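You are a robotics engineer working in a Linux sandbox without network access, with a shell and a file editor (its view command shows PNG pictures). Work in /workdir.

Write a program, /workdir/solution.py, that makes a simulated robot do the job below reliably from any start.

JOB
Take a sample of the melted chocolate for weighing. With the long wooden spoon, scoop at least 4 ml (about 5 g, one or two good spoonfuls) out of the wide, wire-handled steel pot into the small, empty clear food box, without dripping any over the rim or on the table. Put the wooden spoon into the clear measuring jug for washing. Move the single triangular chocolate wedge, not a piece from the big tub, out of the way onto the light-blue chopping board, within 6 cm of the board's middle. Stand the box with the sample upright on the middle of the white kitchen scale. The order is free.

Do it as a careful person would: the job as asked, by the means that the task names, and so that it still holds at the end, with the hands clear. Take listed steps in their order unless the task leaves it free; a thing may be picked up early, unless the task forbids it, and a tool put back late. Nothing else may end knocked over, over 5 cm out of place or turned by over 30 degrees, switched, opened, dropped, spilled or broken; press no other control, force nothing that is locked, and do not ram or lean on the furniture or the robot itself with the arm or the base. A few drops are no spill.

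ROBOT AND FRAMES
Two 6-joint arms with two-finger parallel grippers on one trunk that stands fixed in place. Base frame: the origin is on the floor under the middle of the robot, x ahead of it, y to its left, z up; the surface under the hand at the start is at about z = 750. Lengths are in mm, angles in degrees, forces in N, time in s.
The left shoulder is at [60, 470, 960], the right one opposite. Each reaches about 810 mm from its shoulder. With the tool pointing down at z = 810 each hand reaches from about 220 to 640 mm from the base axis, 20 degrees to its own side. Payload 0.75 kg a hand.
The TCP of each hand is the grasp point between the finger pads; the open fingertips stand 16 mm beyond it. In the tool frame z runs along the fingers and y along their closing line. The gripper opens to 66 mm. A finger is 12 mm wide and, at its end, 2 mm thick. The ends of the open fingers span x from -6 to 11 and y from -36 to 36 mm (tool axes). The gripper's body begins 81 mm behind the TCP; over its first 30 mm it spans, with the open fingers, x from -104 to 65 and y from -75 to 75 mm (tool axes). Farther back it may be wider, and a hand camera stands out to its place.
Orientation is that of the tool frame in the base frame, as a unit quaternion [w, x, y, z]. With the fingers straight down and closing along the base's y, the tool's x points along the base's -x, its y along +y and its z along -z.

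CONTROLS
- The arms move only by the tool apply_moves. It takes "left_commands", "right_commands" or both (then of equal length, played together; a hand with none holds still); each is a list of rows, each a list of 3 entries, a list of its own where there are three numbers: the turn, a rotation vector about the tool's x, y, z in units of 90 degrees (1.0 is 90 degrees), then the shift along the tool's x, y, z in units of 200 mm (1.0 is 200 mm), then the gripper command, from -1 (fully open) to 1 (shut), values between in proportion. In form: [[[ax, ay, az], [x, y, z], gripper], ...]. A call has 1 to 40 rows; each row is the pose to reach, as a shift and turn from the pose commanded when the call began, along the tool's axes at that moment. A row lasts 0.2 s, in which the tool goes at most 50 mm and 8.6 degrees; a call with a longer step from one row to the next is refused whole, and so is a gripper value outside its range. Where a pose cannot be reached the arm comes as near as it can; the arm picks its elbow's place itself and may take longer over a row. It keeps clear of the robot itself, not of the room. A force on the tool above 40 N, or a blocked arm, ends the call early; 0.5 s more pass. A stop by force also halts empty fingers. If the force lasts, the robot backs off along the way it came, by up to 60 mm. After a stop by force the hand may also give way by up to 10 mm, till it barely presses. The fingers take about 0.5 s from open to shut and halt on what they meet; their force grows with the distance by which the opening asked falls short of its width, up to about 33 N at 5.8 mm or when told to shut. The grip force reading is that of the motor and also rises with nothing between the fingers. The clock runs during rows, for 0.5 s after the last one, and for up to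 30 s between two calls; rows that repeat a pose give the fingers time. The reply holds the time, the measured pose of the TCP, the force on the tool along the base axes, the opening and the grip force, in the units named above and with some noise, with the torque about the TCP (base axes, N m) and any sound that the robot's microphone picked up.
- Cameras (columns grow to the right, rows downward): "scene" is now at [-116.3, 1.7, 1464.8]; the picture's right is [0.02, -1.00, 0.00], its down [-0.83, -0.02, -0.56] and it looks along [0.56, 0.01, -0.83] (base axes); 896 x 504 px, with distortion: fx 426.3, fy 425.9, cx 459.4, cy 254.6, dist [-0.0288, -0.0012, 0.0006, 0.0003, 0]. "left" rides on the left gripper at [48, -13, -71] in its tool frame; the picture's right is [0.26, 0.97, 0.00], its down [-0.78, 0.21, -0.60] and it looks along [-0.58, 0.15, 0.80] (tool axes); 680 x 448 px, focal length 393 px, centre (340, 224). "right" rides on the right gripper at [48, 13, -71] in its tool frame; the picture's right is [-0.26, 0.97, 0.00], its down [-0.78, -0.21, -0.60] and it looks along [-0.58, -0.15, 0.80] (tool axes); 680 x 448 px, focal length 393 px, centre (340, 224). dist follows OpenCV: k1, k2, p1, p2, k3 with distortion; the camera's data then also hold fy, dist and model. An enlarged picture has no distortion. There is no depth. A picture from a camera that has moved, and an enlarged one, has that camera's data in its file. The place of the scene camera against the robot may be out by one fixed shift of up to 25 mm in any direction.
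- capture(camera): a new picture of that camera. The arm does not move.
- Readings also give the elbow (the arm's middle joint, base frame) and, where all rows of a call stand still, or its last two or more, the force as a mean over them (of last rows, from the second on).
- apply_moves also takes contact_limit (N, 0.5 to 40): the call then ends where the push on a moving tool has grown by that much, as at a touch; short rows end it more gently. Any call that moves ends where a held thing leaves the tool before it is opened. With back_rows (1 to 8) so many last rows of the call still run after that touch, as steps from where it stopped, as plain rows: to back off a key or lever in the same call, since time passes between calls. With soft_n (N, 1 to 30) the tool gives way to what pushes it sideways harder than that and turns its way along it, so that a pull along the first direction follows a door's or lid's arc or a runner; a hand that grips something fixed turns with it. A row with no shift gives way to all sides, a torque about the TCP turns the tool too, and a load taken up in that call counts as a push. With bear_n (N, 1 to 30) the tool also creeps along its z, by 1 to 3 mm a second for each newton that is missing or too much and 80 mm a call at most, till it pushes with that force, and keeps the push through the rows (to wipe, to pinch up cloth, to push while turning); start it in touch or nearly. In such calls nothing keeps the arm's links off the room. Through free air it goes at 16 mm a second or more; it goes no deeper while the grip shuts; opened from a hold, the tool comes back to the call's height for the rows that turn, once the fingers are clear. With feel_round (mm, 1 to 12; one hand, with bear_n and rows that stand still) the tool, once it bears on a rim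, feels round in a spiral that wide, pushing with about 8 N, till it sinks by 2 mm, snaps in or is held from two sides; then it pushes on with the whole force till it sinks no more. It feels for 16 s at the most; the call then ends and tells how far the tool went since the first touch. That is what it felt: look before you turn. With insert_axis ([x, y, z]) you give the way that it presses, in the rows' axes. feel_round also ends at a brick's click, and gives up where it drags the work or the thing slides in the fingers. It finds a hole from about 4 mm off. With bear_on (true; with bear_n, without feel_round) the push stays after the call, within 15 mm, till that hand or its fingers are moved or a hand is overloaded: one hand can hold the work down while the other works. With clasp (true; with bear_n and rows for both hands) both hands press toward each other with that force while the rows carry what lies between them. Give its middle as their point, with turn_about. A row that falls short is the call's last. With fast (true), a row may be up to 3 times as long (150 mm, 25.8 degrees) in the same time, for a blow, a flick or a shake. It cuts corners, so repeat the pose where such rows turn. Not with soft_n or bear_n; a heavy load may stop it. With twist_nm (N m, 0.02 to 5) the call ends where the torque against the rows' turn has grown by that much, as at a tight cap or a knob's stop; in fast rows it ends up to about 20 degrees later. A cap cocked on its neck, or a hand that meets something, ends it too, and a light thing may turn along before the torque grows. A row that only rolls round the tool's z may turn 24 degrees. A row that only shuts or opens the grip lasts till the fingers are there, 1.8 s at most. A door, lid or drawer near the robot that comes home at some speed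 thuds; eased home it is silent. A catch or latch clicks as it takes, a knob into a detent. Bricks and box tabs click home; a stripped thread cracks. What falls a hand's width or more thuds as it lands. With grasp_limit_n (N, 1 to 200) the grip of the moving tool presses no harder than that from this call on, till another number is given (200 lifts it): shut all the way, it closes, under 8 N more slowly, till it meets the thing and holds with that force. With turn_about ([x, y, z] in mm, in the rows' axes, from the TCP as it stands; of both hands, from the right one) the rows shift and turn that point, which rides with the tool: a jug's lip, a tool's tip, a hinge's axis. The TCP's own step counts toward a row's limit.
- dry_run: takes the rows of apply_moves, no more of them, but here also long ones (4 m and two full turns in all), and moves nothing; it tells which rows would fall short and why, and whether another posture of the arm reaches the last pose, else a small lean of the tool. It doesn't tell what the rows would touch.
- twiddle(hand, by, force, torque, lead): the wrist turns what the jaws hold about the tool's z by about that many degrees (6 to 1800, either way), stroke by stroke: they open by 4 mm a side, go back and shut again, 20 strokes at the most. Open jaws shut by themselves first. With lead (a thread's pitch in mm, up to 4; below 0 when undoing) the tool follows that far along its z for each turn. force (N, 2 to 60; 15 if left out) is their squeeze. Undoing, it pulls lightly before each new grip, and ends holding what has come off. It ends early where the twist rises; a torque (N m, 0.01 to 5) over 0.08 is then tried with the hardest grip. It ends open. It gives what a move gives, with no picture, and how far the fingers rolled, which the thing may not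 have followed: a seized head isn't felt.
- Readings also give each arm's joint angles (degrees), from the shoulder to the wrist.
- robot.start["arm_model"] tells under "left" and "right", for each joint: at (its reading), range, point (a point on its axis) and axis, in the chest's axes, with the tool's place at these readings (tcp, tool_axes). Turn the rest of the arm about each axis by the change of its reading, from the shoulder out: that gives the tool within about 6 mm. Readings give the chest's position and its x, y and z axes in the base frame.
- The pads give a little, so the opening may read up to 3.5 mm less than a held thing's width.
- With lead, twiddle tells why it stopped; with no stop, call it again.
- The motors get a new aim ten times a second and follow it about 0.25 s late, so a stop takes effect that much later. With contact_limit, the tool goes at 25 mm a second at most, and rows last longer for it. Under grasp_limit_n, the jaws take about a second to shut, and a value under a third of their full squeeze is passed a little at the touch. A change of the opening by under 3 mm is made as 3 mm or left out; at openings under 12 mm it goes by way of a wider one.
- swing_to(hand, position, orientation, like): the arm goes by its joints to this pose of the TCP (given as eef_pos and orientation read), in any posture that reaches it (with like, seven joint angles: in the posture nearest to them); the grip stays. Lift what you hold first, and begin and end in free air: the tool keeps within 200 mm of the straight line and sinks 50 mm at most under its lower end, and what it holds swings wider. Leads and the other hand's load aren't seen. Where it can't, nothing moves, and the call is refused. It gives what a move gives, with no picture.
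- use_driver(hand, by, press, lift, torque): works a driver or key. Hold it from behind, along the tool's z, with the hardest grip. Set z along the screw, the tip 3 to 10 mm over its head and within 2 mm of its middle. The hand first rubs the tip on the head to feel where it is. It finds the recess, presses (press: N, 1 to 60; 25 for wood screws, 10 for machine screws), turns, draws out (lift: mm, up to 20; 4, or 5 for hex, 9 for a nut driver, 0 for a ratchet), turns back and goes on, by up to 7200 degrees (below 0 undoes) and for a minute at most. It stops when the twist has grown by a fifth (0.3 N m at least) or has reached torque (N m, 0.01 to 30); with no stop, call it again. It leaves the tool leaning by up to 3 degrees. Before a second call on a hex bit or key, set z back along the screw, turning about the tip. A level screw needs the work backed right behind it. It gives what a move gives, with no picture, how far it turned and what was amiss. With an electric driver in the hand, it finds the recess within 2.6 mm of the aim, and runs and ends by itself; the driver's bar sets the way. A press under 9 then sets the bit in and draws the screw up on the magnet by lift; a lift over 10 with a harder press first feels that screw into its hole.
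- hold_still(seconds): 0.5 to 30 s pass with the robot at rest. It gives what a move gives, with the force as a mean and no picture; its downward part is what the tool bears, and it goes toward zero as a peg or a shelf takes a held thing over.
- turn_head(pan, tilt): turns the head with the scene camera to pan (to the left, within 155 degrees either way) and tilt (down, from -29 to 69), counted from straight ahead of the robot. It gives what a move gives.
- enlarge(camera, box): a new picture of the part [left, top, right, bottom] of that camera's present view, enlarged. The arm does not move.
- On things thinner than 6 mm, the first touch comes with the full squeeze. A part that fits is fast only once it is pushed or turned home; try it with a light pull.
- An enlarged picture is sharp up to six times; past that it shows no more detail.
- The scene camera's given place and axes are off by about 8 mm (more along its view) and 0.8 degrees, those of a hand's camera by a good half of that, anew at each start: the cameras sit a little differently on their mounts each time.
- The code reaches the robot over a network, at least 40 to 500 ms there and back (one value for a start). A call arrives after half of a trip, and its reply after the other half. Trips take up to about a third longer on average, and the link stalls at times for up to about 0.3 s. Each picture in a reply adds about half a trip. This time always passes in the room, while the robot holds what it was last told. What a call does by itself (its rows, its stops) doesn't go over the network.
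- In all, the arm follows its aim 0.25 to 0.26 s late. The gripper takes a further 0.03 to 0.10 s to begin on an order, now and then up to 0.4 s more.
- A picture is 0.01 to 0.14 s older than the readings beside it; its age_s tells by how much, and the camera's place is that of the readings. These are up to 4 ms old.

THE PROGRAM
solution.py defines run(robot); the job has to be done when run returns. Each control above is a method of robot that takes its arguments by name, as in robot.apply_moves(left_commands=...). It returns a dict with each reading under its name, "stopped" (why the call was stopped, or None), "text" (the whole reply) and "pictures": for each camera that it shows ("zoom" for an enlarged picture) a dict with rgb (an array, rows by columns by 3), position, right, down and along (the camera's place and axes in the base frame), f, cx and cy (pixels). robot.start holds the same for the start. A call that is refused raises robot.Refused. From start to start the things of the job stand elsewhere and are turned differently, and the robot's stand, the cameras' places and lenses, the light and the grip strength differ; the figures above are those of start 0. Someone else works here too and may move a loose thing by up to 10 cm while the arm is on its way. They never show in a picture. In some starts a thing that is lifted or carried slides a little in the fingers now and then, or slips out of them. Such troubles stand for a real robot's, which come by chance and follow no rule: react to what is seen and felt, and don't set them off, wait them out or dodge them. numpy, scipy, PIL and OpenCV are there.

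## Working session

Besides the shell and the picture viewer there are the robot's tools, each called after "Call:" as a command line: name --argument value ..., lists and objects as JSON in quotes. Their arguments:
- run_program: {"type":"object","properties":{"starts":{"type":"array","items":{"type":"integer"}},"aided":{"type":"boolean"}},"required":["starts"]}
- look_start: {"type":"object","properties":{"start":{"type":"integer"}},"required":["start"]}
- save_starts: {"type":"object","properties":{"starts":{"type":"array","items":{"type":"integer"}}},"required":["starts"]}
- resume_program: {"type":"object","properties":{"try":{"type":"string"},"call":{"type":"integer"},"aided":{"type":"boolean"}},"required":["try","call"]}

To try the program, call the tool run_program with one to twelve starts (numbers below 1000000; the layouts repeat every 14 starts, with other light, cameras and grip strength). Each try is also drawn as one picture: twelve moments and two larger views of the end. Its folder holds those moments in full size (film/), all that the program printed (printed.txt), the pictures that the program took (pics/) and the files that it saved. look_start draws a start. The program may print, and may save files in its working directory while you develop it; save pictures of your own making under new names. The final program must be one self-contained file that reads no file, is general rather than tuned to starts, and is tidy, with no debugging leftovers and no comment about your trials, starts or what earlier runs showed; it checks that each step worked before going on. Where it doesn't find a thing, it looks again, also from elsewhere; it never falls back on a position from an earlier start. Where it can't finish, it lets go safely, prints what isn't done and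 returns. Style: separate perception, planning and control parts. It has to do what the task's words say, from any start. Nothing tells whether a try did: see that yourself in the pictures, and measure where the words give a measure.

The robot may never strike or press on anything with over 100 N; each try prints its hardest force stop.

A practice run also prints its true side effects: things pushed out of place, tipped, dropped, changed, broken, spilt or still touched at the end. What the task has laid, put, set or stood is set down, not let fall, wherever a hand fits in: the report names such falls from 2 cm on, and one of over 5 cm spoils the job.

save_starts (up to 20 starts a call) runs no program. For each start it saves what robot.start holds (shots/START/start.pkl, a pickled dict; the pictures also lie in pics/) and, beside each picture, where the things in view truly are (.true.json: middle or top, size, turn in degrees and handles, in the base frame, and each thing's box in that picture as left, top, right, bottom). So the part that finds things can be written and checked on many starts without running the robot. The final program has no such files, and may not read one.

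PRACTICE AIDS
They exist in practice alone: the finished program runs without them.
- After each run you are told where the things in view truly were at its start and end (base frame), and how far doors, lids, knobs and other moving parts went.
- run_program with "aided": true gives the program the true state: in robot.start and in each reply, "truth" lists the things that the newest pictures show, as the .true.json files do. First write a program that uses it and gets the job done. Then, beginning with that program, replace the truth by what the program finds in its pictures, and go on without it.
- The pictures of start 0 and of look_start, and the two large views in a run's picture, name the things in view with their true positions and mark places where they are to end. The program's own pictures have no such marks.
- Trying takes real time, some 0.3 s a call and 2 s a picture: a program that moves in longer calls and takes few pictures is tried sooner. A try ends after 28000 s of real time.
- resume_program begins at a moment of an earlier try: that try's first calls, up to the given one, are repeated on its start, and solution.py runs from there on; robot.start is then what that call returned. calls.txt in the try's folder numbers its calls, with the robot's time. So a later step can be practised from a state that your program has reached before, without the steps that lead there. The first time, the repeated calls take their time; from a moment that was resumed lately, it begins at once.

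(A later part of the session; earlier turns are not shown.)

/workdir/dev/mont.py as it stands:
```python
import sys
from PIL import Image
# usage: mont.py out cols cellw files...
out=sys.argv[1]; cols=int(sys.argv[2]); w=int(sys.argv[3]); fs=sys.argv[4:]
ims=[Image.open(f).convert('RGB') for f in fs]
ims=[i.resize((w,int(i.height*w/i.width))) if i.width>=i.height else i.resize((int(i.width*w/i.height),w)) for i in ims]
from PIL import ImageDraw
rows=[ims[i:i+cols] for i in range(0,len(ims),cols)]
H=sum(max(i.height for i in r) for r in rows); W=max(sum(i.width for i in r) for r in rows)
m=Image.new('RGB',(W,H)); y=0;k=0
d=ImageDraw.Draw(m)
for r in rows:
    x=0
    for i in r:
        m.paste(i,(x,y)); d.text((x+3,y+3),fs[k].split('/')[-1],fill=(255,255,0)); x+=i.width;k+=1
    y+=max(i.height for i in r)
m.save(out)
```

Call:
run_program --starts '[66,67,68,69,70,71,72,73,74,75,76,77]' --aided false

```text
start 66: the program ran to its end; ended at 230 s after 123 calls; force stops 0; side effects: none; picture: runs/036_start66/film.png
truly, at the start (base frame, mm): wooden spoon middle [370.0, -180.0, 758.0], turned 0.0 degrees; melting pot middle [473.0, -38.0, 785.0], turned -102.0 degrees; food box middle [324.0, 119.0, 780.0], turned 175.0 degrees; measuring jug middle [457.0, -293.0, 822.0], turned -5.0 degrees; chocolate wedge middle [381.0, 293.0, 779.0], turned -90.0 degrees; chopping board top [607.0, 213.0, 758.0], turned -93.0 degrees; kitchen scale pan top [378.0, 300.0, 768.0], turned -90.0 degrees; kitchen scale tare button middle [274.0, 245.0, 769.0], slid to -0.0 (shut 0.0, open 2.0); kitchen scale middle [360.0, 300.0, 759.0], turned -90.0 degrees
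truly, at the end (base frame, mm): wooden spoon middle [454.0, -329.0, 879.0], turned 109.0 degrees; melting pot middle [473.0, -38.0, 785.0], turned -102.0 degrees; food box middle [384.0, 306.0, 798.0], turned 179.0 degrees; measuring jug middle [456.0, -293.0, 822.0], turned -5.0 degrees; chocolate wedge middle [596.0, 219.0, 769.0], turned 30.0 degrees; chopping board top [606.0, 214.0, 758.0], turned -93.0 degrees; kitchen scale pan top [378.0, 300.0, 768.0], turned -90.0 degrees; kitchen scale middle [360.0, 300.0, 759.0], turned -90.0 degrees; kitchen scale tare button middle [274.0, 245.0, 769.0], slid to -0.0 (shut 0.0, open 2.0); filled mould middle [589.0, 525.0, 753.0], turned 2.0 degrees
truly, parts that move: kitchen scale tare button slides from 0 (shut) to 2 (open) mm: -0 at the start, -0 to -0 on the way, -0 at the end; gas knob turns from 0 (shut) to 170 (open) degrees: 0 at the start, 0 to 0 on the way, 0 at the end; cartridge lever slides from 0 (shut) to 34 (open) mm: 34 at the start, 34 to 34 on the way, 34 at the end; cartridge cover turns from 0 (shut) to 100 (open) degrees: -0 at the start, -0 to -0 on the way, -0 at the end; dial turns from 0 (shut) to 355 (open) degrees: 0 at the start, 0 to 0 on the way, 0 at the end
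The job is done.

start 67: the program ran to its end; ended at 326 s after 162 calls; force stops 0; side effects: none; picture: runs/036_start67/film.png
truly, at the start (base frame, mm): wooden spoon middle [370.0, -180.0, 758.0], turned 0.0 degrees; melting pot middle [386.0, -25.0, 784.0], turned -85.0 degrees; food box middle [361.0, 132.0, 780.0], turned -14.0 degrees; measuring jug middle [349.0, -295.0, 822.0], turned 9.0 degrees; chocolate wedge middle [381.0, 293.0, 779.0], turned -90.0 degrees; chopping board top [607.0, 213.0, 758.0], turned -93.0 degrees; kitchen scale pan top [378.0, 300.0, 768.0], turned -90.0 degrees; kitchen scale tare button middle [274.0, 245.0, 769.0], slid to -0.0 (shut 0.0, open 2.0); kitchen scale middle [360.0, 300.0, 759.0], turned -90.0 degrees
truly, at the end (base frame, mm): wooden spoon middle [232.0, -246.0, 879.0], turned -40.0 degrees; melting pot middle [386.0, -25.0, 784.0], turned -85.0 degrees; food box middle [382.0, 303.0, 798.0], turned 1.0 degrees; measuring jug middle [277.0, -267.0, 822.0], turned 9.0 degrees; chocolate wedge middle [601.0, 224.0, 769.0], turned 29.0 degrees; chopping board top [606.0, 213.0, 758.0], turned -93.0 degrees; kitchen scale pan top [378.0, 300.0, 768.0], turned -90.0 degrees; kitchen scale middle [360.0, 300.0, 759.0], turned -90.0 degrees; kitchen scale tare button middle [274.0, 245.0, 769.0], slid to -0.0 (shut 0.0, open 2.0); filled mould middle [589.0, 525.0, 753.0], turned 2.0 degrees
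truly, parts that move: kitchen scale tare button slides from 0 (shut) to 2 (open) mm: -0 at the start, -0 to -0 on the way, -0 at the end; gas knob turns from 0 (shut) to 170 (open) degrees: 0 at the start, 0 to 0 on the way, 0 at the end; cartridge lever slides from 0 (shut) to 34 (open) mm: 34 at the start, 34 to 34 on the way, 34 at the end; cartridge cover turns from 0 (shut) to 100 (open) degrees: -0 at the start, -0 to -0 on the way, -0 at the end
Trouble: the measuring jug has been moved
The job is done.

start 68: the program ran to its end; ended at 239 s after 125 calls; force stops 0; side effects: none; picture: runs/036_start68/film.png
truly, at the start (base frame, mm): wooden spoon middle [275.0, -132.0, 758.0], turned -95.0 degrees; melting pot middle [479.0, -50.0, 784.0], turned 90.0 degrees; food box middle [365.0, 130.0, 780.0], turned 17.0 degrees; measuring jug middle [420.0, -241.0, 822.0], turned -89.0 degrees; chocolate wedge middle [381.0, 293.0, 779.0], turned -90.0 degrees; chopping board top [607.0, 213.0, 758.0], turned -93.0 degrees; kitchen scale pan top [378.0, 300.0, 768.0], turned -90.0 degrees; kitchen scale tare button middle [274.0, 245.0, 769.0], slid to -0.0 (shut 0.0, open 2.0); kitchen scale middle [360.0, 300.0, 759.0], turned -90.0 degrees; chopping board middle [608.0, 225.0, 754.0], turned -93.0 degrees
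truly, at the end (base frame, mm): wooden spoon middle [400.0, -193.0, 879.0], turned -53.0 degrees; melting pot middle [479.0, -50.0, 784.0], turned 90.0 degrees; food box middle [381.0, 288.0, 798.0], turned 2.0 degrees; measuring jug middle [420.0, -241.0, 822.0], turned -89.0 degrees; chocolate wedge middle [601.0, 223.0, 769.0], turned 29.0 degrees; chopping board top [604.0, 214.0, 758.0], turned -93.0 degrees; kitchen scale pan top [378.0, 300.0, 768.0], turned -90.0 degrees; kitchen scale middle [360.0, 300.0, 759.0], turned -90.0 degrees; kitchen scale tare button middle [274.0, 245.0, 769.0], slid to -0.0 (shut 0.0, open 2.0); filled mould middle [589.0, 525.0, 753.0], turned 2.0 degrees
truly, parts that move: kitchen scale tare button slides from 0 (shut) to 2 (open) mm: -0 at the start, -0 to -0 on the way, -0 at the end; gas knob turns from 0 (shut) to 170 (open) degrees: 0 at the start, 0 to 0 on the way, 0 at the end; cartridge lever slides from 0 (shut) to 34 (open) mm: 34 at the start, 34 to 34 on the way, 34 at the end; cartridge cover turns from 0 (shut) to 100 (open) degrees: -0 at the start, -0 to -0 on the way, -0 at the end
The job is done.

start 69: the program ran to its end; ended at 257 s after 128 calls; force stops 0; side effects: none; picture: runs/036_start69/film.png
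truly, at the start (base frame, mm): wooden spoon middle [403.0, -165.0, 758.0], turned 1.0 degrees; melting pot middle [529.0, -50.0, 784.0], turned 90.0 degrees; food box middle [352.0, 137.0, 780.0], turned -167.0 degrees; measuring jug middle [475.0, -280.0, 822.0], turned 0.0 degrees; chocolate wedge middle [431.0, 293.0, 779.0], turned -90.0 degrees; chopping board top [657.0, 213.0, 758.0], turned -93.0 degrees; kitchen scale pan top [428.0, 300.0, 768.0], turned -90.0 degrees; kitchen scale tare button middle [324.0, 245.0, 769.0], slid to -0.0 (shut 0.0, open 2.0); kitchen scale middle [410.0, 300.0, 759.0], turned -90.0 degrees
truly, at the end (base frame, mm): wooden spoon middle [476.0, -315.0, 879.0], turned 111.0 degrees; melting pot middle [529.0, -50.0, 784.0], turned 90.0 degrees; food box middle [429.0, 290.0, 798.0], turned -179.0 degrees; measuring jug middle [475.0, -280.0, 822.0], turned 0.0 degrees; chocolate wedge middle [652.0, 224.0, 769.0], turned 90.0 degrees; chopping board top [657.0, 213.0, 758.0], turned -93.0 degrees; kitchen scale pan top [428.0, 300.0, 768.0], turned -90.0 degrees; kitchen scale middle [410.0, 300.0, 759.0], turned -90.0 degrees; kitchen scale tare button middle [324.0, 245.0, 769.0], slid to -0.0 (shut 0.0, open 2.0)
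truly, parts that move: kitchen scale tare button slides from 0 (shut) to 2 (open) mm: -0 at the start, -0 to -0 on the way, -0 at the end; gas knob turns from 0 (shut) to 170 (open) degrees: 0 at the start, 0 to 0 on the way, 0 at the end; cartridge lever slides from 0 (shut) to 34 (open) mm: 34 at the start, 34 to 34 on the way, 34 at the end; cartridge cover turns from 0 (shut) to 100 (open) degrees: -0 at the start, -0 to -0 on the way, -0 at the end; dial turns from 0 (shut) to 355 (open) degrees: 0 at the start, 0 to 0 on the way, 0 at the end
The job is done.

start 70: the program ran to its end; ended at 448 s after 246 calls; force stops 0; side effects: none; picture: runs/036_start70/film.png
truly, at the start (base frame, mm): wooden spoon middle [370.0, -230.0, 758.0], turned 0.0 degrees; melting pot middle [399.0, -84.0, 784.0], turned -91.0 degrees; food box middle [350.0, 72.0, 780.0], turned 175.0 degrees; measuring jug middle [366.0, -355.0, 822.0], turned 0.0 degrees; chocolate wedge middle [381.0, 243.0, 779.0], turned -90.0 degrees; chopping board top [607.0, 163.0, 758.0], turned -93.0 degrees; kitchen scale pan top [378.0, 250.0, 768.0], turned -90.0 degrees; kitchen scale tare button middle [274.0, 195.0, 769.0], slid to -0.0 (shut 0.0, open 2.0); kitchen scale middle [360.0, 250.0, 759.0], turned -90.0 degrees
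truly, at the end (base frame, mm): wooden spoon middle [336.0, -391.0, 879.0], turned 69.0 degrees; melting pot middle [399.0, -84.0, 784.0], turned -91.0 degrees; food box middle [384.0, 253.0, 798.0], turned -179.0 degrees; measuring jug middle [365.0, -355.0, 822.0], turned 0.0 degrees; chocolate wedge middle [599.0, 164.0, 769.0], turned -91.0 degrees; chopping board top [606.0, 163.0, 758.0], turned -94.0 degrees; kitchen scale pan top [378.0, 250.0, 768.0], turned -90.0 degrees; kitchen scale middle [360.0, 250.0, 759.0], turned -90.0 degrees; kitchen scale tare button middle [274.0, 195.0, 769.0], slid to -0.0 (shut 0.0, open 2.0); filled mould middle [589.0, 475.0, 753.0], turned 2.0 degrees
truly, parts that move: kitchen scale tare button slides from 0 (shut) to 2 (open) mm: -0 at the start, -0 to -0 on the way, -0 at the end; gas knob turns from 0 (shut) to 170 (open) degrees: 0 at the start, 0 to 0 on the way, 0 at the end; cartridge lever slides from 0 (shut) to 34 (open) mm: 34 at the start, 34 to 34 on the way, 34 at the end; cartridge cover turns from 0 (shut) to 100 (open) degrees: -0 at the start, -0 to -0 on the way, -0 at the end
The job is done.

start 71: the program ran to its end; ended at 236 s after 128 calls; force stops 0; side effects: none; picture: runs/036_start71/film.png
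truly, at the start (base frame, mm): wooden spoon middle [420.0, -180.0, 758.0], turned 0.0 degrees; melting pot middle [529.0, -50.0, 784.0], turned 90.0 degrees; food box middle [461.0, 125.0, 780.0], turned -174.0 degrees; measuring jug middle [475.0, -280.0, 822.0], turned 0.0 degrees; chocolate wedge middle [431.0, 293.0, 779.0], turned -90.0 degrees; chopping board top [657.0, 213.0, 758.0], turned -93.0 degrees; kitchen scale pan top [428.0, 300.0, 768.0], turned -90.0 degrees; kitchen scale tare button middle [324.0, 245.0, 769.0], slid to -0.0 (shut 0.0, open 2.0); kitchen scale middle [410.0, 300.0, 759.0], turned -90.0 degrees
truly, at the end (base frame, mm): wooden spoon middle [476.0, -315.0, 879.0], turned 110.0 degrees; melting pot middle [529.0, -50.0, 784.0], turned 90.0 degrees; food box middle [427.0, 304.0, 798.0], turned 180.0 degrees; measuring jug middle [475.0, -280.0, 822.0], turned 0.0 degrees; chocolate wedge middle [645.0, 226.0, 769.0], turned 91.0 degrees; chopping board top [656.0, 213.0, 758.0], turned -94.0 degrees; kitchen scale pan top [428.0, 300.0, 768.0], turned -90.0 degrees; kitchen scale middle [410.0, 300.0, 759.0], turned -90.0 degrees; kitchen scale tare button middle [324.0, 245.0, 769.0], slid to -0.0 (shut 0.0, open 2.0)
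truly, parts that move: kitchen scale tare button slides from 0 (shut) to 2 (open) mm: -0 at the start, -0 to -0 on the way, -0 at the end; gas knob turns from 0 (shut) to 170 (open) degrees: 0 at the start, 0 to 0 on the way, 0 at the end; cartridge lever slides from 0 (shut) to 34 (open) mm: 34 at the start, 34 to 34 on the way, 34 at the end; cartridge cover turns from 0 (shut) to 100 (open) degrees: -0 at the start, -0 to -0 on the way, -0 at the end; dial turns from 0 (shut) to 355 (open) degrees: 0 at the start, 0 to 0 on the way, 0 at the end
The job is done.

start 72: the program ran to its end; ended at 235 s after 127 calls; force stops 0; side effects: none; picture: runs/036_start72/film.png
truly, at the start (base frame, mm): wooden spoon middle [370.0, -180.0, 758.0], turned 0.0 degrees; melting pot middle [479.0, -50.0, 784.0], turned 90.0 degrees; food box middle [306.0, 94.0, 780.0], turned 2.0 degrees; measuring jug middle [425.0, -280.0, 822.0], turned 0.0 degrees; chocolate wedge middle [381.0, 293.0, 779.0], turned -90.0 degrees; chopping board top [607.0, 213.0, 758.0], turned -93.0 degrees; kitchen scale pan top [378.0, 300.0, 768.0], turned -90.0 degrees; kitchen scale tare button middle [274.0, 245.0, 769.0], slid to -0.0 (shut 0.0, open 2.0); kitchen scale middle [360.0, 300.0, 759.0], turned -90.0 degrees; chopping board middle [608.0, 225.0, 754.0], turned -93.0 degrees
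truly, at the end (base frame, mm): wooden spoon middle [425.0, -315.0, 879.0], turned 109.0 degrees; melting pot middle [479.0, -50.0, 784.0], turned 90.0 degrees; food box middle [374.0, 294.0, 798.0], turned 1.0 degrees; measuring jug middle [425.0, -280.0, 822.0], turned 0.0 degrees; chocolate wedge middle [601.0, 225.0, 769.0], turned 32.0 degrees; chopping board top [607.0, 213.0, 758.0], turned -93.0 degrees; kitchen scale pan top [378.0, 300.0, 768.0], turned -90.0 degrees; kitchen scale middle [360.0, 300.0, 759.0], turned -90.0 degrees; kitchen scale tare button middle [274.0, 245.0, 769.0], slid to -0.0 (shut 0.0, open 2.0); filled mould middle [589.0, 525.0, 753.0], turned 2.0 degrees
truly, parts that move: kitchen scale tare button slides from 0 (shut) to 2 (open) mm: -0 at the start, -0 to -0 on the way, -0 at the end; gas knob turns from 0 (shut) to 170 (open) degrees: 0 at the start, 0 to 0 on the way, 0 at the end; cartridge lever slides from 0 (shut) to 34 (open) mm: 34 at the start, 34 to 34 on the way, 34 at the end; cartridge cover turns from 0 (shut) to 100 (open) degrees: -0 at the start, -0 to -0 on the way, -0 at the end; dial turns from 0 (shut) to 355 (open) degrees: 0 at the start, 0 to 0 on the way, 0 at the end
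The job is done.

start 73: the program ran to its end; ended at 220 s after 126 calls; force stops 0; side effects: none; picture: runs/036_start73/film.png
truly, at the start (base frame, mm): wooden spoon middle [370.0, -230.0, 758.0], turned 0.0 degrees; melting pot middle [432.0, -100.0, 784.0], turned -86.0 degrees; food box middle [335.0, 86.0, 780.0], turned -173.0 degrees; measuring jug middle [455.0, -349.0, 822.0], turned 0.0 degrees; chocolate wedge middle [381.0, 243.0, 779.0], turned -90.0 degrees; chopping board top [607.0, 163.0, 758.0], turned -93.0 degrees; kitchen scale pan top [378.0, 250.0, 768.0], turned -90.0 degrees; kitchen scale tare button middle [274.0, 195.0, 769.0], slid to -0.0 (shut 0.0, open 2.0); kitchen scale middle [360.0, 250.0, 759.0], turned -90.0 degrees
truly, at the end (base frame, mm): wooden spoon middle [456.0, -384.0, 879.0], turned 112.0 degrees; melting pot middle [432.0, -100.0, 784.0], turned -86.0 degrees; food box middle [377.0, 240.0, 798.0], turned -179.0 degrees; measuring jug middle [455.0, -349.0, 822.0], turned 0.0 degrees; chocolate wedge middle [598.0, 163.0, 769.0], turned -91.0 degrees; chopping board top [606.0, 163.0, 758.0], turned -94.0 degrees; kitchen scale pan top [378.0, 250.0, 768.0], turned -90.0 degrees; kitchen scale middle [360.0, 250.0, 759.0], turned -90.0 degrees; kitchen scale tare button middle [274.0, 195.0, 769.0], slid to -0.0 (shut 0.0, open 2.0); filled mould middle [589.0, 475.0, 753.0], turned 2.0 degrees
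truly, parts that move: kitchen scale tare button slides from 0 (shut) to 2 (open) mm: -0 at the start, -0 to -0 on the way, -0 at the end; gas knob turns from 0 (shut) to 170 (open) degrees: 0 at the start, 0 to 0 on the way, 0 at the end; cartridge lever slides from 0 (shut) to 34 (open) mm: 34 at the start, 34 to 34 on the way, 34 at the end; cartridge cover turns from 0 (shut) to 100 (open) degrees: -0 at the start, -0 to -0 on the way, -0 at the end; dial turns from 0 (shut) to 355 (open) degrees: 0 at the start, 0 to 0 on the way, 0 at the end
The job is done.

start 74: the program ran to its end; ended at 325 s after 153 calls; force stops 0; side effects: none; picture: runs/036_start74/film.png
truly, at the start (base frame, mm): wooden spoon middle [370.0, -180.0, 758.0], turned 0.0 degrees; melting pot middle [479.0, -50.0, 784.0], turned 90.0 degrees; food box middle [330.0, 105.0, 780.0], turned 165.0 degrees; measuring jug middle [425.0, -280.0, 822.0], turned 0.0 degrees; chocolate wedge middle [381.0, 293.0, 779.0], turned -90.0 degrees; chopping board top [607.0, 213.0, 758.0], turned -93.0 degrees; kitchen scale pan top [378.0, 300.0, 768.0], turned -90.0 degrees; kitchen scale tare button middle [274.0, 245.0, 769.0], slid to -0.0 (shut 0.0, open 2.0); kitchen scale middle [360.0, 300.0, 759.0], turned -90.0 degrees; chopping board middle [608.0, 225.0, 754.0], turned -93.0 degrees; gas knob middle [669.0, 193.0, 798.0], turned to 0.0 degrees (shut 0.0, open 170.0)
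truly, at the end (base frame, mm): wooden spoon middle [425.0, -315.0, 879.0], turned 111.0 degrees; melting pot middle [479.0, -50.0, 784.0], turned 90.0 degrees; food box middle [380.0, 305.0, 798.0], turned 180.0 degrees; measuring jug middle [425.0, -280.0, 822.0], turned 0.0 degrees; chocolate wedge middle [598.0, 222.0, 769.0], turned 29.0 degrees; chopping board top [607.0, 213.0, 758.0], turned -93.0 degrees; kitchen scale pan top [378.0, 300.0, 768.0], turned -90.0 degrees; kitchen scale middle [360.0, 300.0, 759.0], turned -90.0 degrees; kitchen scale tare button middle [274.0, 245.0, 769.0], slid to -0.0 (shut 0.0, open 2.0); filled mould middle [589.0, 525.0, 753.0], turned 2.0 degrees
truly, parts that move: kitchen scale tare button slides from 0 (shut) to 2 (open) mm: -0 at the start, -0 to -0 on the way, -0 at the end; gas knob turns from 0 (shut) to 170 (open) degrees: 0 at the start, 0 to 0 on the way, 0 at the end; cartridge lever slides from 0 (shut) to 34 (open) mm: 34 at the start, 34 to 34 on the way, 34 at the end; cartridge cover turns from 0 (shut) to 100 (open) degrees: -0 at the start, -0 to -0 on the way, -0 at the end; dial turns from 0 (shut) to 355 (open) degrees: 0 at the start, 0 to 0 on the way, 0 at the end
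Trouble: the right arm was stopped: stopped in row 9 (right hand): the held thing left the tool; the commanded pose is now the measured one
The job is done.

start 75: the program ran to its end; ended at 371 s after 153 calls; force stops 0; side effects: none; picture: runs/036_start75/film.png
truly, at the start (base frame, mm): wooden spoon middle [431.0, -148.0, 758.0], turned 0.0 degrees; melting pot middle [435.0, -27.0, 784.0], turned -96.0 degrees; food box middle [380.0, 120.0, 780.0], turned 0.0 degrees; measuring jug middle [416.0, -288.0, 822.0], turned -177.0 degrees; chocolate wedge middle [381.0, 293.0, 779.0], turned -90.0 degrees; chopping board top [607.0, 213.0, 758.0], turned -93.0 degrees; kitchen scale pan top [378.0, 300.0, 768.0], turned -90.0 degrees; kitchen scale tare button middle [274.0, 245.0, 769.0], slid to -0.0 (shut 0.0, open 2.0); kitchen scale middle [360.0, 300.0, 759.0], turned -90.0 degrees; chopping board middle [608.0, 225.0, 754.0], turned -93.0 degrees
truly, at the end (base frame, mm): wooden spoon middle [443.0, -323.0, 879.0], turned 109.0 degrees; melting pot middle [435.0, -27.0, 784.0], turned -96.0 degrees; food box middle [377.0, 291.0, 798.0], turned 1.0 degrees; measuring jug middle [416.0, -288.0, 822.0], turned -177.0 degrees; chocolate wedge middle [600.0, 224.0, 769.0], turned 32.0 degrees; chopping board top [607.0, 213.0, 758.0], turned -93.0 degrees; kitchen scale pan top [378.0, 300.0, 768.0], turned -90.0 degrees; kitchen scale middle [360.0, 300.0, 759.0], turned -90.0 degrees; kitchen scale tare button middle [274.0, 245.0, 769.0], slid to -0.0 (shut 0.0, open 2.0); filled mould middle [589.0, 525.0, 753.0], turned 2.0 degrees
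truly, parts that move: kitchen scale tare button slides from 0 (shut) to 2 (open) mm: -0 at the start, -0 to -0 on the way, -0 at the end; gas knob turns from 0 (shut) to 170 (open) degrees: 0 at the start, 0 to 0 on the way, 0 at the end; cartridge lever slides from 0 (shut) to 34 (open) mm: 34 at the start, 34 to 34 on the way, 34 at the end; cartridge cover turns from 0 (shut) to 100 (open) degrees: -0 at the start, -0 to -0 on the way, -0 at the end; dial turns from 0 (shut) to 355 (open) degrees: 0 at the start, 0 to 0 on the way, 0 at the end
Trouble: the right arm was stopped: stopped in row 14 (right hand): the held thing left the tool; the commanded pose is now the measured one
The job is done.

start 76: the program ran to its end; ended at 251 s after 125 calls; force stops 0; side effects: none; picture: runs/036_start76/film.png
truly, at the start (base frame, mm): wooden spoon middle [258.0, -163.0, 758.0], turned -98.0 degrees; melting pot middle [479.0, -50.0, 784.0], turned 90.0 degrees; food box middle [390.0, 107.0, 780.0], turned 176.0 degrees; measuring jug middle [425.0, -280.0, 822.0], turned 0.0 degrees; chocolate wedge middle [381.0, 293.0, 779.0], turned -90.0 degrees; chopping board top [607.0, 213.0, 758.0], turned -93.0 degrees; kitchen scale pan top [378.0, 300.0, 768.0], turned -90.0 degrees; kitchen scale tare button middle [274.0, 245.0, 769.0], slid to -0.0 (shut 0.0, open 2.0); kitchen scale middle [360.0, 300.0, 759.0], turned -90.0 degrees
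truly, at the end (base frame, mm): wooden spoon middle [417.0, -317.0, 879.0], turned 101.0 degrees; melting pot middle [479.0, -50.0, 784.0], turned 90.0 degrees; food box middle [380.0, 304.0, 798.0], turned 180.0 degrees; measuring jug middle [425.0, -280.0, 822.0], turned 0.0 degrees; chocolate wedge middle [599.0, 222.0, 769.0], turned 30.0 degrees; chopping board top [605.0, 214.0, 758.0], turned -93.0 degrees; kitchen scale pan top [378.0, 300.0, 768.0], turned -90.0 degrees; kitchen scale middle [360.0, 300.0, 759.0], turned -90.0 degrees; kitchen scale tare button middle [274.0, 245.0, 769.0], slid to -0.0 (shut 0.0, open 2.0); filled mould middle [589.0, 525.0, 753.0], turned 2.0 degrees
truly, parts that move: kitchen scale tare button slides from 0 (shut) to 2 (open) mm: -0 at the start, -0 to -0 on the way, -0 at the end; gas knob turns from 0 (shut) to 170 (open) degrees: 0 at the start, 0 to 0 on the way, 0 at the end; cartridge lever slides from 0 (shut) to 34 (open) mm: 34 at the start, 34 to 34 on the way, 34 at the end; cartridge cover turns from 0 (shut) to 100 (open) degrees: -0 at the start, -0 to -0 on the way, -0 at the end
The job is done.

start 77: the program ran to its end; ended at 284 s after 141 calls; force stops 0; side effects: none; picture: runs/036_start77/film.png
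truly, at the start (base frame, mm): wooden spoon middle [292.0, -181.0, 758.0], turned -88.0 degrees; melting pot middle [479.0, -50.0, 784.0], turned 90.0 degrees; food box middle [384.0, 112.0, 780.0], turned 165.0 degrees; measuring jug middle [425.0, -280.0, 822.0], turned 0.0 degrees; chocolate wedge middle [381.0, 293.0, 779.0], turned -90.0 degrees; chopping board top [607.0, 213.0, 758.0], turned -93.0 degrees; kitchen scale pan top [378.0, 300.0, 768.0], turned -90.0 degrees; kitchen scale tare button middle [274.0, 245.0, 769.0], slid to -0.0 (shut 0.0, open 2.0); kitchen scale middle [360.0, 300.0, 759.0], turned -90.0 degrees
truly, at the end (base frame, mm): wooden spoon middle [424.0, -315.0, 879.0], turned 111.0 degrees; melting pot middle [479.0, -50.0, 784.0], turned 90.0 degrees; food box middle [382.0, 302.0, 798.0], turned 179.0 degrees; measuring jug middle [425.0, -280.0, 822.0], turned 0.0 degrees; chocolate wedge middle [605.0, 225.0, 769.0], turned 30.0 degrees; chopping board top [607.0, 213.0, 758.0], turned -93.0 degrees; kitchen scale pan top [378.0, 300.0, 768.0], turned -90.0 degrees; kitchen scale middle [360.0, 300.0, 759.0], turned -90.0 degrees; kitchen scale tare button middle [274.0, 245.0, 769.0], slid to -0.0 (shut 0.0, open 2.0); filled mould middle [589.0, 525.0, 753.0], turned 2.0 degrees
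truly, parts that move: kitchen scale tare button slides from 0 (shut) to 2 (open) mm: -0 at the start, -0 to -0 on the way, -0 at the end; gas knob turns from 0 (shut) to 170 (open) degrees: 0 at the start, 0 to 0 on the way, 0 at the end; cartridge lever slides from 0 (shut) to 34 (open) mm: 34 at the start, 34 to 34 on the way, 34 at the end; cartridge cover turns from 0 (shut) to 100 (open) degrees: -0 at the start, -0 to -0 on the way, -0 at the end; dial turns from 0 (shut) to 355 (open) degrees: 0 at the start, 0 to 0 on the way, 0 at the end
Trouble: the wooden spoon has been moved
The job is done.
```

```bash
cd /workdir && cat dev/scales.sh && dev/scales.sh runs/036_start* && ls runs/036_start70 runs/036_start70/film && for s in 70 74 75; do echo == $s; ls runs/036_start$s/pics | grep -c png; done
```

```text
#!/bin/bash
# montage of the last picture of each run
fs=""; for d in "$@"; do f=$(ls $d/pics/*.png | sort | tail -1); cp $f /tmp/sc_$(basename $d).png; fs="$fs /tmp/sc_$(basename $d).png"; done
python3 /workdir/dev/mont.py /tmp/m.png 4 380 $fs
runs/036_start70:
calls.txt
film
film.png
pics
printed.txt
solution.py

runs/036_start70/film:
00_0s.png
01_28s.png
02_44s.png
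03_73s.png
04_95s.png
05_119s.png
06_161s.png
07_188s.png
08_245s.png
09_308s.png
10_370s.png
11_448s.png
== 70
122
== 74
68
== 75
68
```

View /tmp/m.png

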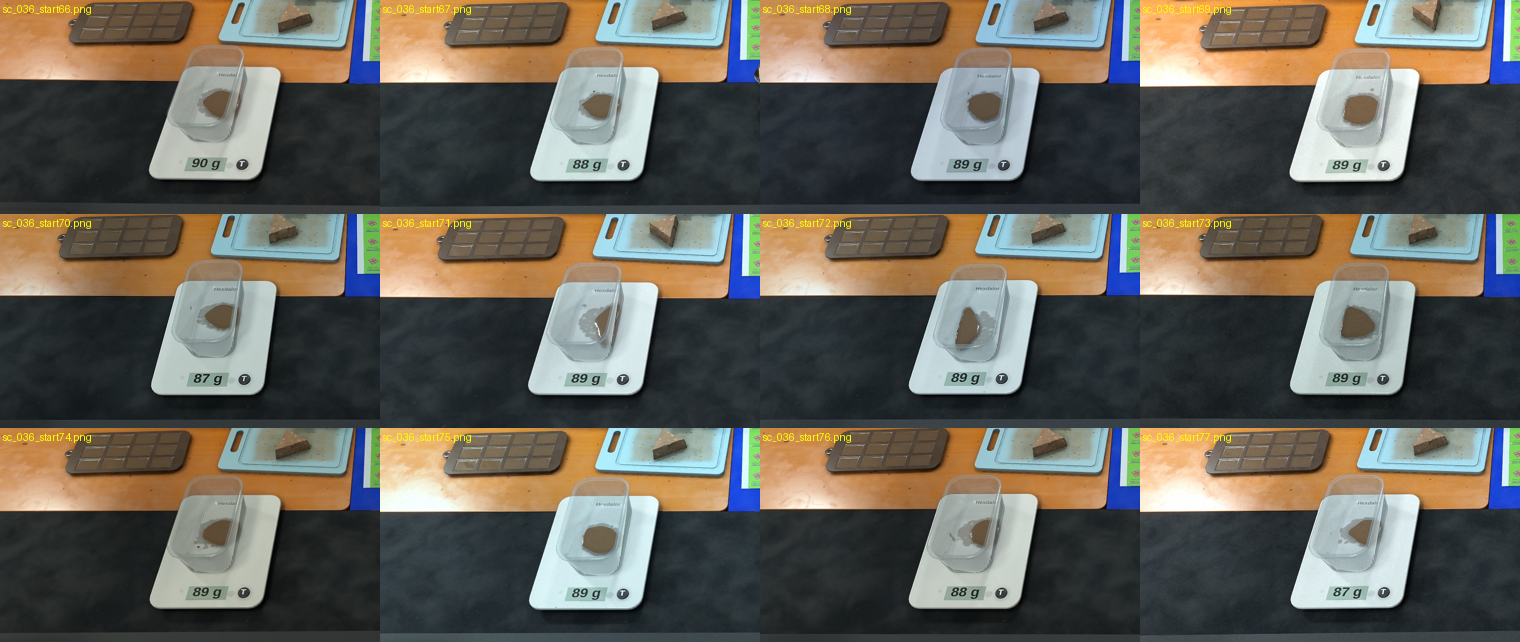

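View /workdir/runs/036_start70/film.png

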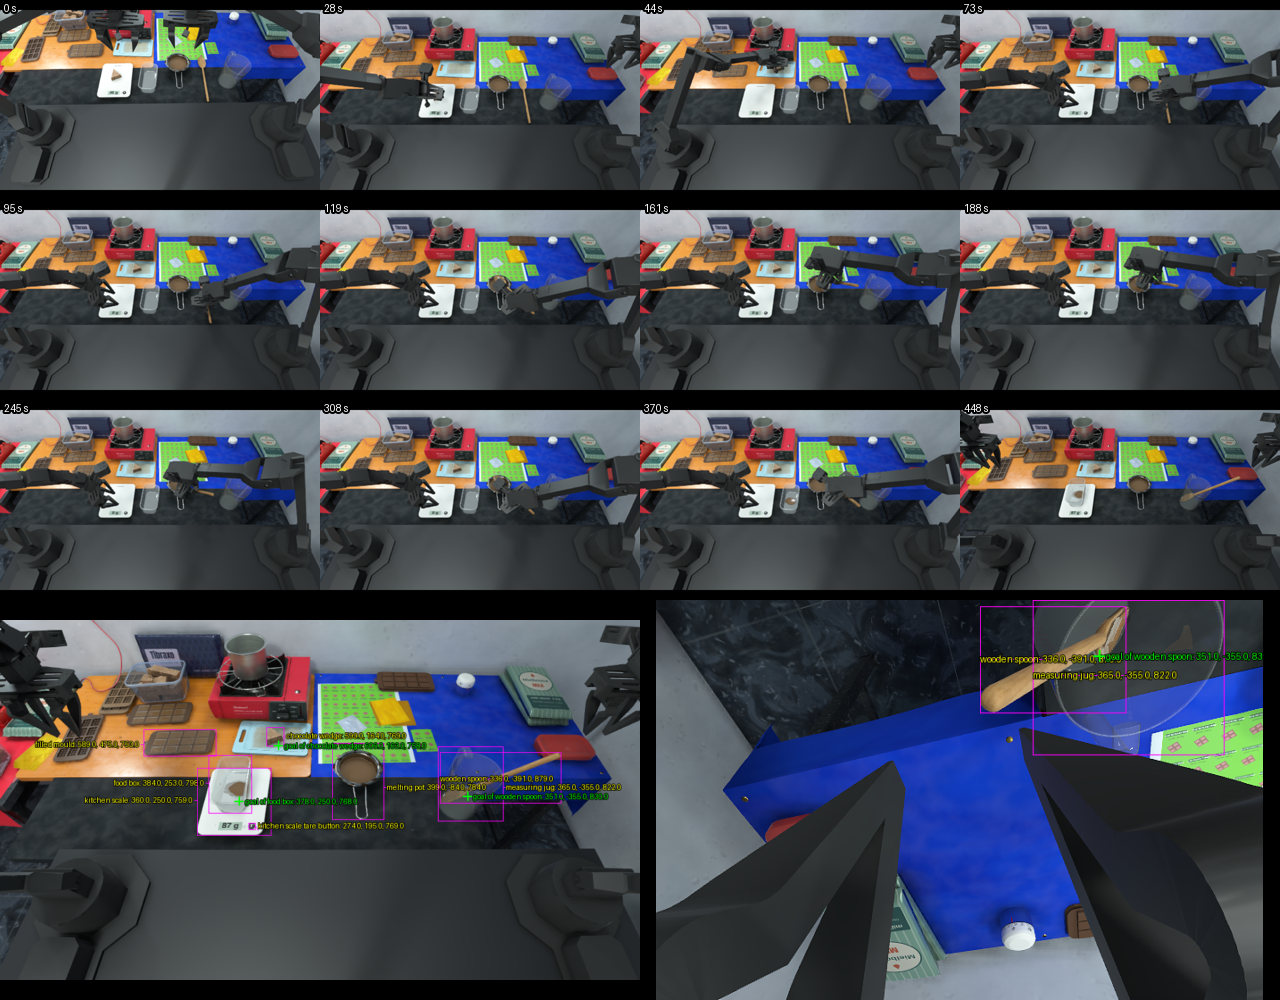

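View /workdir/runs/036_start75/film.png

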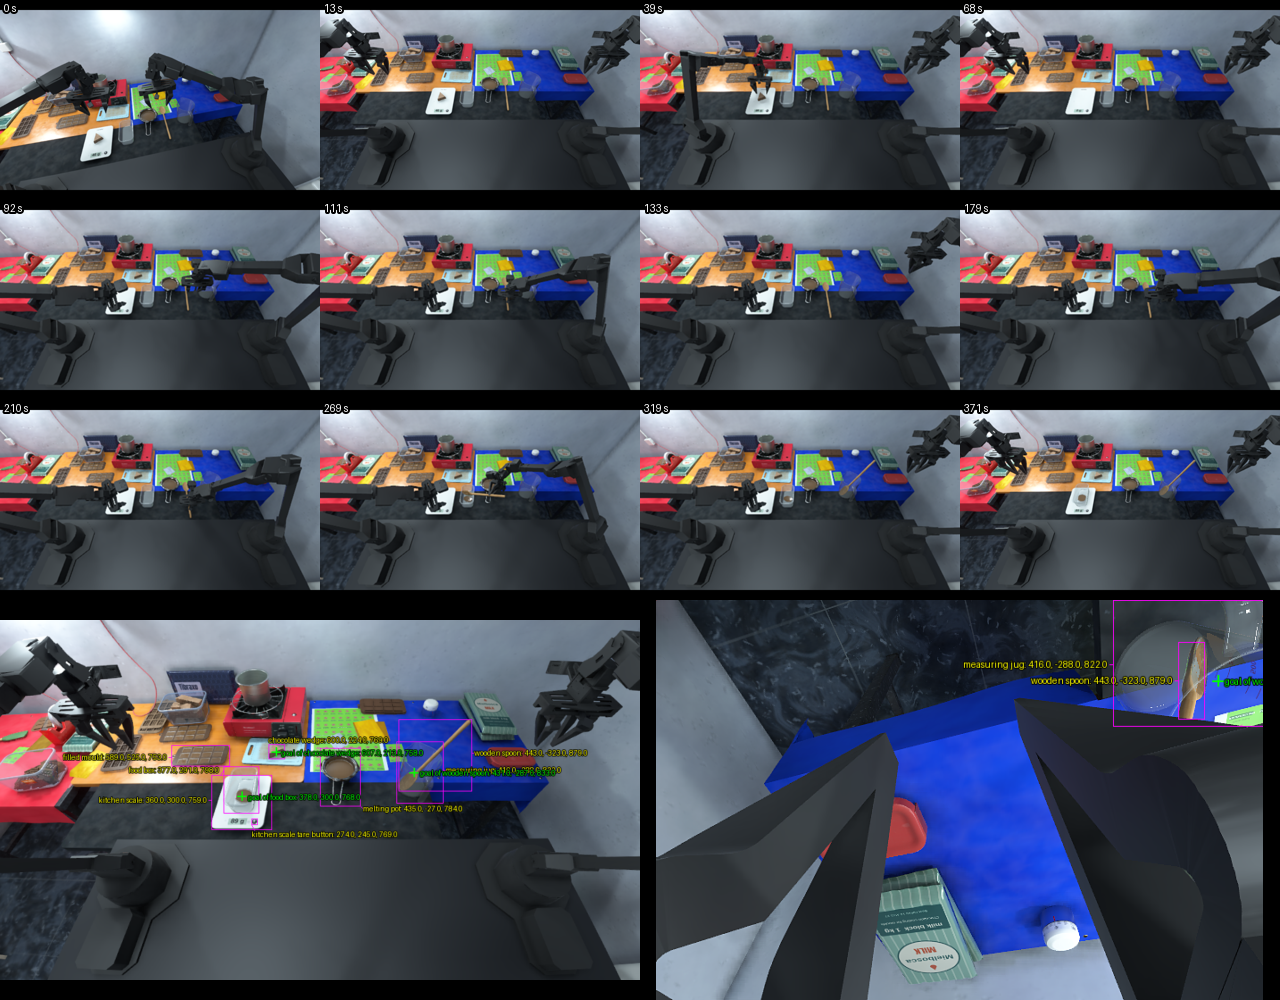

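```bash
cd /workdir && for s in 74 75; do echo == $s; cat runs/036_start$s/printed.txt; sed -n 30,75p runs/036_start$s/calls.txt | cut -c1-150; done
```

```text
== 74
Trouble: the right arm was stopped: stopped in row 9 (right hand): the held thing left the tool; the commanded pose is now the measured one
The job is done.
30 59.4 s enlarge
31 64.1 s apply_moves
32 64.3 s enlarge
33 64.7 s capture
34 65.4 s enlarge
35 65.9 s enlarge
36 71.9 s apply_moves
37 72.1 s enlarge
38 74.0 s capture
39 76.6 s apply_moves
40 78.7 s apply_moves
41 78.9 s enlarge
42 80.7 s capture
43 83.2 s apply_moves
44 83.4 s capture
45 85.1 s apply_moves
46 85.4 s capture
47 87.4 s apply_moves
48 89.1 s apply_moves
49 91.0 s apply_moves
50 92.9 s apply_moves
51 93.9 s apply_moves
52 95.6 s apply_moves
53 97.5 s apply_moves
54 98.4 s apply_moves
55 100.5 s apply_moves
56 103.5 s apply_moves
57 104.6 s apply_moves
58 106.3 s apply_moves
59 108.5 s apply_moves
60 112.8 s apply_moves
61 113.8 s swing_to
62 114.0 s enlarge
63 114.3 s enlarge
64 121.1 s enlarge
65 149.0 s enlarge
66 152.5 s apply_moves
67 156.9 s apply_moves
68 157.1 s enlarge
69 158.8 s capture
70 161.3 s apply_moves
71 163.5 s apply_moves
72 163.7 s enlarge
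73 165.4 s capture
74 167.6 s apply_moves
75 167.8 s capture
== 75
Trouble: the right arm was stopped: stopped in row 14 (right hand): the held thing left the tool; the commanded pose is now the measured one
The job is done.
30 69.7 s enlarge
31 75.7 s apply_moves
32 76.2 s enlarge
33 76.9 s capture
34 77.9 s enlarge
35 78.8 s enlarge
36 86.3 s apply_moves
37 86.8 s enlarge
38 88.8 s capture
39 91.8 s apply_moves
40 94.3 s apply_moves
41 95.5 s apply_moves
42 95.9 s enlarge
43 98.0 s capture
44 100.7 s apply_moves
45 101.1 s capture
46 103.4 s apply_moves
47 103.8 s capture
48 106.4 s apply_moves
49 108.4 s apply_moves
50 110.5 s apply_moves
51 112.7 s apply_moves
52 113.8 s apply_moves
53 115.8 s apply_moves
54 118.0 s apply_moves
55 119.2 s apply_moves
56 120.9 s apply_moves
57 125.4 s apply_moves
58 126.7 s apply_moves
59 131.7 s apply_moves
60 132.8 s swing_to
61 133.2 s enlarge
62 133.9 s enlarge
63 141.0 s enlarge
64 168.8 s enlarge
65 174.7 s apply_moves
66 179.5 s apply_moves
67 180.0 s enlarge
68 182.1 s capture
69 184.8 s apply_moves
70 187.1 s apply_moves
71 187.6 s enlarge
72 189.6 s capture
73 192.2 s apply_moves
74 192.6 s capture
75 194.8 s apply_moves
```

```bash
cd /workdir && ls runs/036_start70/pics/*.png | xargs -n1 basename | tr '\n' ' '; echo; sed -n 995,1112p solution.py
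```

```text
000_left.png 000_right.png 000_scene.png 001_left.png 003_right.png 007_scene.png 008_zoom.png 009_zoom.png 010_zoom.png 011_zoom.png 013_zoom.png 016_zoom.png 017_left.png 020_left.png 023_left.png 029_zoom.png 037_zoom.png 038_zoom.png 041_zoom.png 042_left.png 043_zoom.png 044_zoom.png 047_zoom.png 048_right.png 052_zoom.png 053_right.png 055_right.png 058_right.png 075_zoom.png 076_zoom.png 078_zoom.png 079_zoom.png 083_zoom.png 084_zoom.png 089_zoom.png 090_zoom.png 093_zoom.png 094_zoom.png 096_zoom.png 097_zoom.png 101_zoom.png 102_zoom.png 107_zoom.png 108_zoom.png 110_zoom.png 111_zoom.png 114_zoom.png 115_zoom.png 119_zoom.png 120_zoom.png 124_zoom.png 126_zoom.png 128_zoom.png 129_zoom.png 132_zoom.png 133_zoom.png 136_zoom.png 137_zoom.png 142_zoom.png 143_zoom.png 145_zoom.png 146_zoom.png 149_zoom.png 150_zoom.png 153_zoom.png 154_zoom.png 159_zoom.png 160_zoom.png 162_zoom.png 163_zoom.png 165_zoom.png 166_zoom.png 170_zoom.png 171_zoom.png 175_zoom.png 176_zoom.png 179_zoom.png 180_zoom.png 182_zoom.png 183_zoom.png 186_zoom.png 187_zoom.png 192_zoom.png 193_zoom.png 195_zoom.png 196_zoom.png 198_zoom.png 199_zoom.png 203_zoom.png 204_zoom.png 209_zoom.png 210_zoom.png 212_zoom.png 213_zoom.png 215_zoom.png 216_zoom.png 220_zoom.png 221_zoom.png 225_zoom.png 226_zoom.png 228_zoom.png 229_zoom.png 235_zoom.png 236_zoom.png 238_zoom.png 240_zoom.png 242_zoom.png 243_zoom.png 245_zoom.png 246_zoom.png 253_zoom.png 255_zoom.png 256_zoom.png 257_zoom.png 258_zoom.png 262_zoom.png 263_left.png 265_left.png 270_left.png 275_zoom.png 283_zoom.png 284_zoom.png 

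    def best(options, rate, count):
        return dict(sorted(((option, rate(option)) for option in options), key=lambda rated: rated[1])[:count])

    usual = spoon_grasp(192, 8, 0, 0)
    places = best([spoon @ standing(ahead, aside, yaw, 0.0) for ahead in range(-120, 31, 30)
                   for aside in range(-90, 91, 15) for yaw in range(-24, 25, 12)], place_cost, 50)
    grasps = best(shifting_grasps(), lambda grasp: grasp_strain(linkage, grasp, spoon, things), 8)
    return easiest([(grasp, place) for grasp in grasps for place in places], cost, "free the spoon")


def spoon_by(spot, point, yaw, pitch=0.0, roll=0.0):
    """The spoon with the spot of its axis (x in its frame) at the point."""
    axes = attitude(yaw, pitch, roll)
    return Pose(np.asarray(point, float) - axes @ [spot, 0.0, SPOON_AXIS], axes)


def tip_way(vessel, yaw, stations, roll=0.0):
    """Spoon poses at a vessel from stations: the tip's lead over the middle, its height, the pitch."""
    return [spoon_by(SPOON_TIP, vessel.at + attitude(yaw) @ [lead, 0, height], yaw, pitch, rolled)
            for (lead, height, pitch), rolled in zip(stations, np.broadcast_to(roll, len(stations)))]


FULL_PITCH, EMPTY_PITCH = 1.0, 8.0  # the bowl stays the lowest part, so nothing runs down the handle
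ABOVE_POT = (36, 120, EMPTY_PITCH)
SCOOP = ((37, 12, 31), (42, 22, 26), (44, 35, 19), (42, 47, 12), (42, 60, 6), (42, 74, 2))
SCOOP_ROLL = 2.0  # makes up for the wrist's play
OVER_POT = (42, 92, FULL_PITCH)
POUR = ((FULL_PITCH, 0), (8, 28), (15, 55), (22, 80))
INTO_JUG = ((40, JUG_RIM + 34, EMPTY_PITCH), (25, JUG_RIM + 28, 30), (5, JUG_RIM + 20, 66),
            (10, JUG_RIM - 55, 66), (24, 12, 66))


def into_pot(ease):
    """The stations of a dip. For a wrist near its limit, the spoon stays flatter by up to ease."""
    return ((33, 92, 20 - ease / 2), (30, 72, 36 - ease), (30 + ease / 5, 42, 36 - ease / 2),
            (31 + ease / 4, 10, 36 - ease / 5))


def spoon_strain(linkage, in_hand, poses, things, vessel):
    """The strain of a way of the spoon at a vessel, which the spoon but not the hand may come close to."""
    tools = [pose @ in_hand.inverse() for pose in poses]
    return (strain(linkage, tools, things, 12.0)
            + strain(linkage, tools, without(things, vessel), 12.0, carried(SPOON_BALLS, in_hand)))


def scoop_options(linkage, in_hand, things):
    """The cost of scooping at each of some yaws and easings."""
    pot = things[POT]
    bearing = linkage.bearing(pot.at)
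    return {(bearing + turned, ease): abs(turned + 10) / 10 + 1.2 * ease + spoon_strain(
        linkage, in_hand, tip_way(pot, bearing + turned, (ABOVE_POT, *into_pot(ease), *SCOOP, OVER_POT)), things, POT)
        for turned in range(-50, 51, 10) for ease in (0, 10, 20)}


def best_scooping_grasp(linkage, spoon, things, most):
    """The grip that is easiest to take and to scoop with, or None if each costs more than that."""
    costs = {grasp: grasp_strain(linkage, grasp, spoon, things) for grasp in scooping_grasps()}
    best, least = None, most
    for grasp in sorted(costs, key=costs.get):
        if costs[grasp] < min(least, most * 2 / 3):
            cost = costs[grasp] + min(scoop_options(linkage, grasp.tool.inverse(), things).values())
            if cost < least:
                best, least = grasp, cost
    return best


def jug_way(linkage, in_hand, start, things):
    """The easiest spoon poses from the start up, across and into the jug; rolled, the hand is farther from the rim."""
    def way(yaw, roll):
        into = tip_way(things[JUG], yaw, INTO_JUG, (0, roll / 2, roll, roll, roll))
        high = start.moved(UP * (into[0].at[2] - start.at[2]))
        return [high] + level_way([high, into[0]], 40.0) + into

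    def cost(option):
        yaw, roll = option
        poses = way(yaw, roll)
        return (spoon_strain(linkage, in_hand, poses, things, JUG) + abs(wrap(yaw - start.yaw)) / 100 + abs(roll) / 2
                + strain(linkage, [backed(poses[-1] @ in_hand.inverse(), 60)], things, 36.0) / 2)

    return way(*easiest([(yaw, roll) for yaw in range(-180, 180, 10) for roll in range(-60, 61, 30)], cost, "the jug"))


def pour_way(vessel, yaw, side):
    """Spoon poses from level over the box or the pot to tipped to one side."""
    over = vessel.at + attitude(yaw) @ [0, 11 * side, BOX_RIM + 36]
    return [spoon_by(SPOON_BOWL + 12, over, yaw, pitch, side * roll) for pitch, roll in POUR]


def level_way(poses, step):
    """Spoon poses that bring its bowl straight from each of the poses to the next, without the first."""
    bowl = Pose(np.array([SPOON_BOWL, 0, SPOON_AXIS]), np.eye(3))
    return [pose @ bowl.inverse() for pose in through([pose @ bowl for pose in poses], step, 3.0)]


def level_transit(linkage, in_hand, first, last, things):
    """Spoon poses that lead across to the last one, as high up as is needed, turning about its bowl or its middle."""
    def way(rise, about_middle):
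        height = max(pose.point(SPOON_BOWL, 0, 0)[2] for pose in (first, last)) + rise
        start, end = (pose.moved(UP * max(0.0, height - pose.point(SPOON_BOWL, 0, 0)[2])) for pose in (first, last))
        swing = wrap(end.yaw - linkage.bearing(end.at)) - wrap(start.yaw - linkage.bearing(end.at))
        return [start, *(Pose(start.at + part * (end.at - start.at), turn(2, part * swing) @ start.axes)
                         for part in (0.25, 0.5, 0.75) if about_middle), end]

    def cost(option):
        rise, about_middle = option
        return (spoon_strain(linkage, in_hand, level_way(way(*option), 25.0), things, None)
                + rise / 4 + 12 * about_middle)

    return way(*easiest([(rise, about_middle) for rise in range(0, 140, 20) for about_middle in (False, True)],
                        cost, "carry the spoon")) + [last]


def camera_aimed(side, place, target, roll):
    """The tool pose that puts a hand's camera at the place, looking at the target."""
    sign = 1 if side == "right" else -1
    mount = np.array([[-0.26 * sign, 0.97, 0], [-0.78, -0.21 * sign, -0.6], [-0.58, -0.15 * sign, 0.8]]).T
    mount = Pose(np.array([48.0, 13.0 * sign, -71.0]), Rotation.from_matrix(mount).as_matrix())
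```

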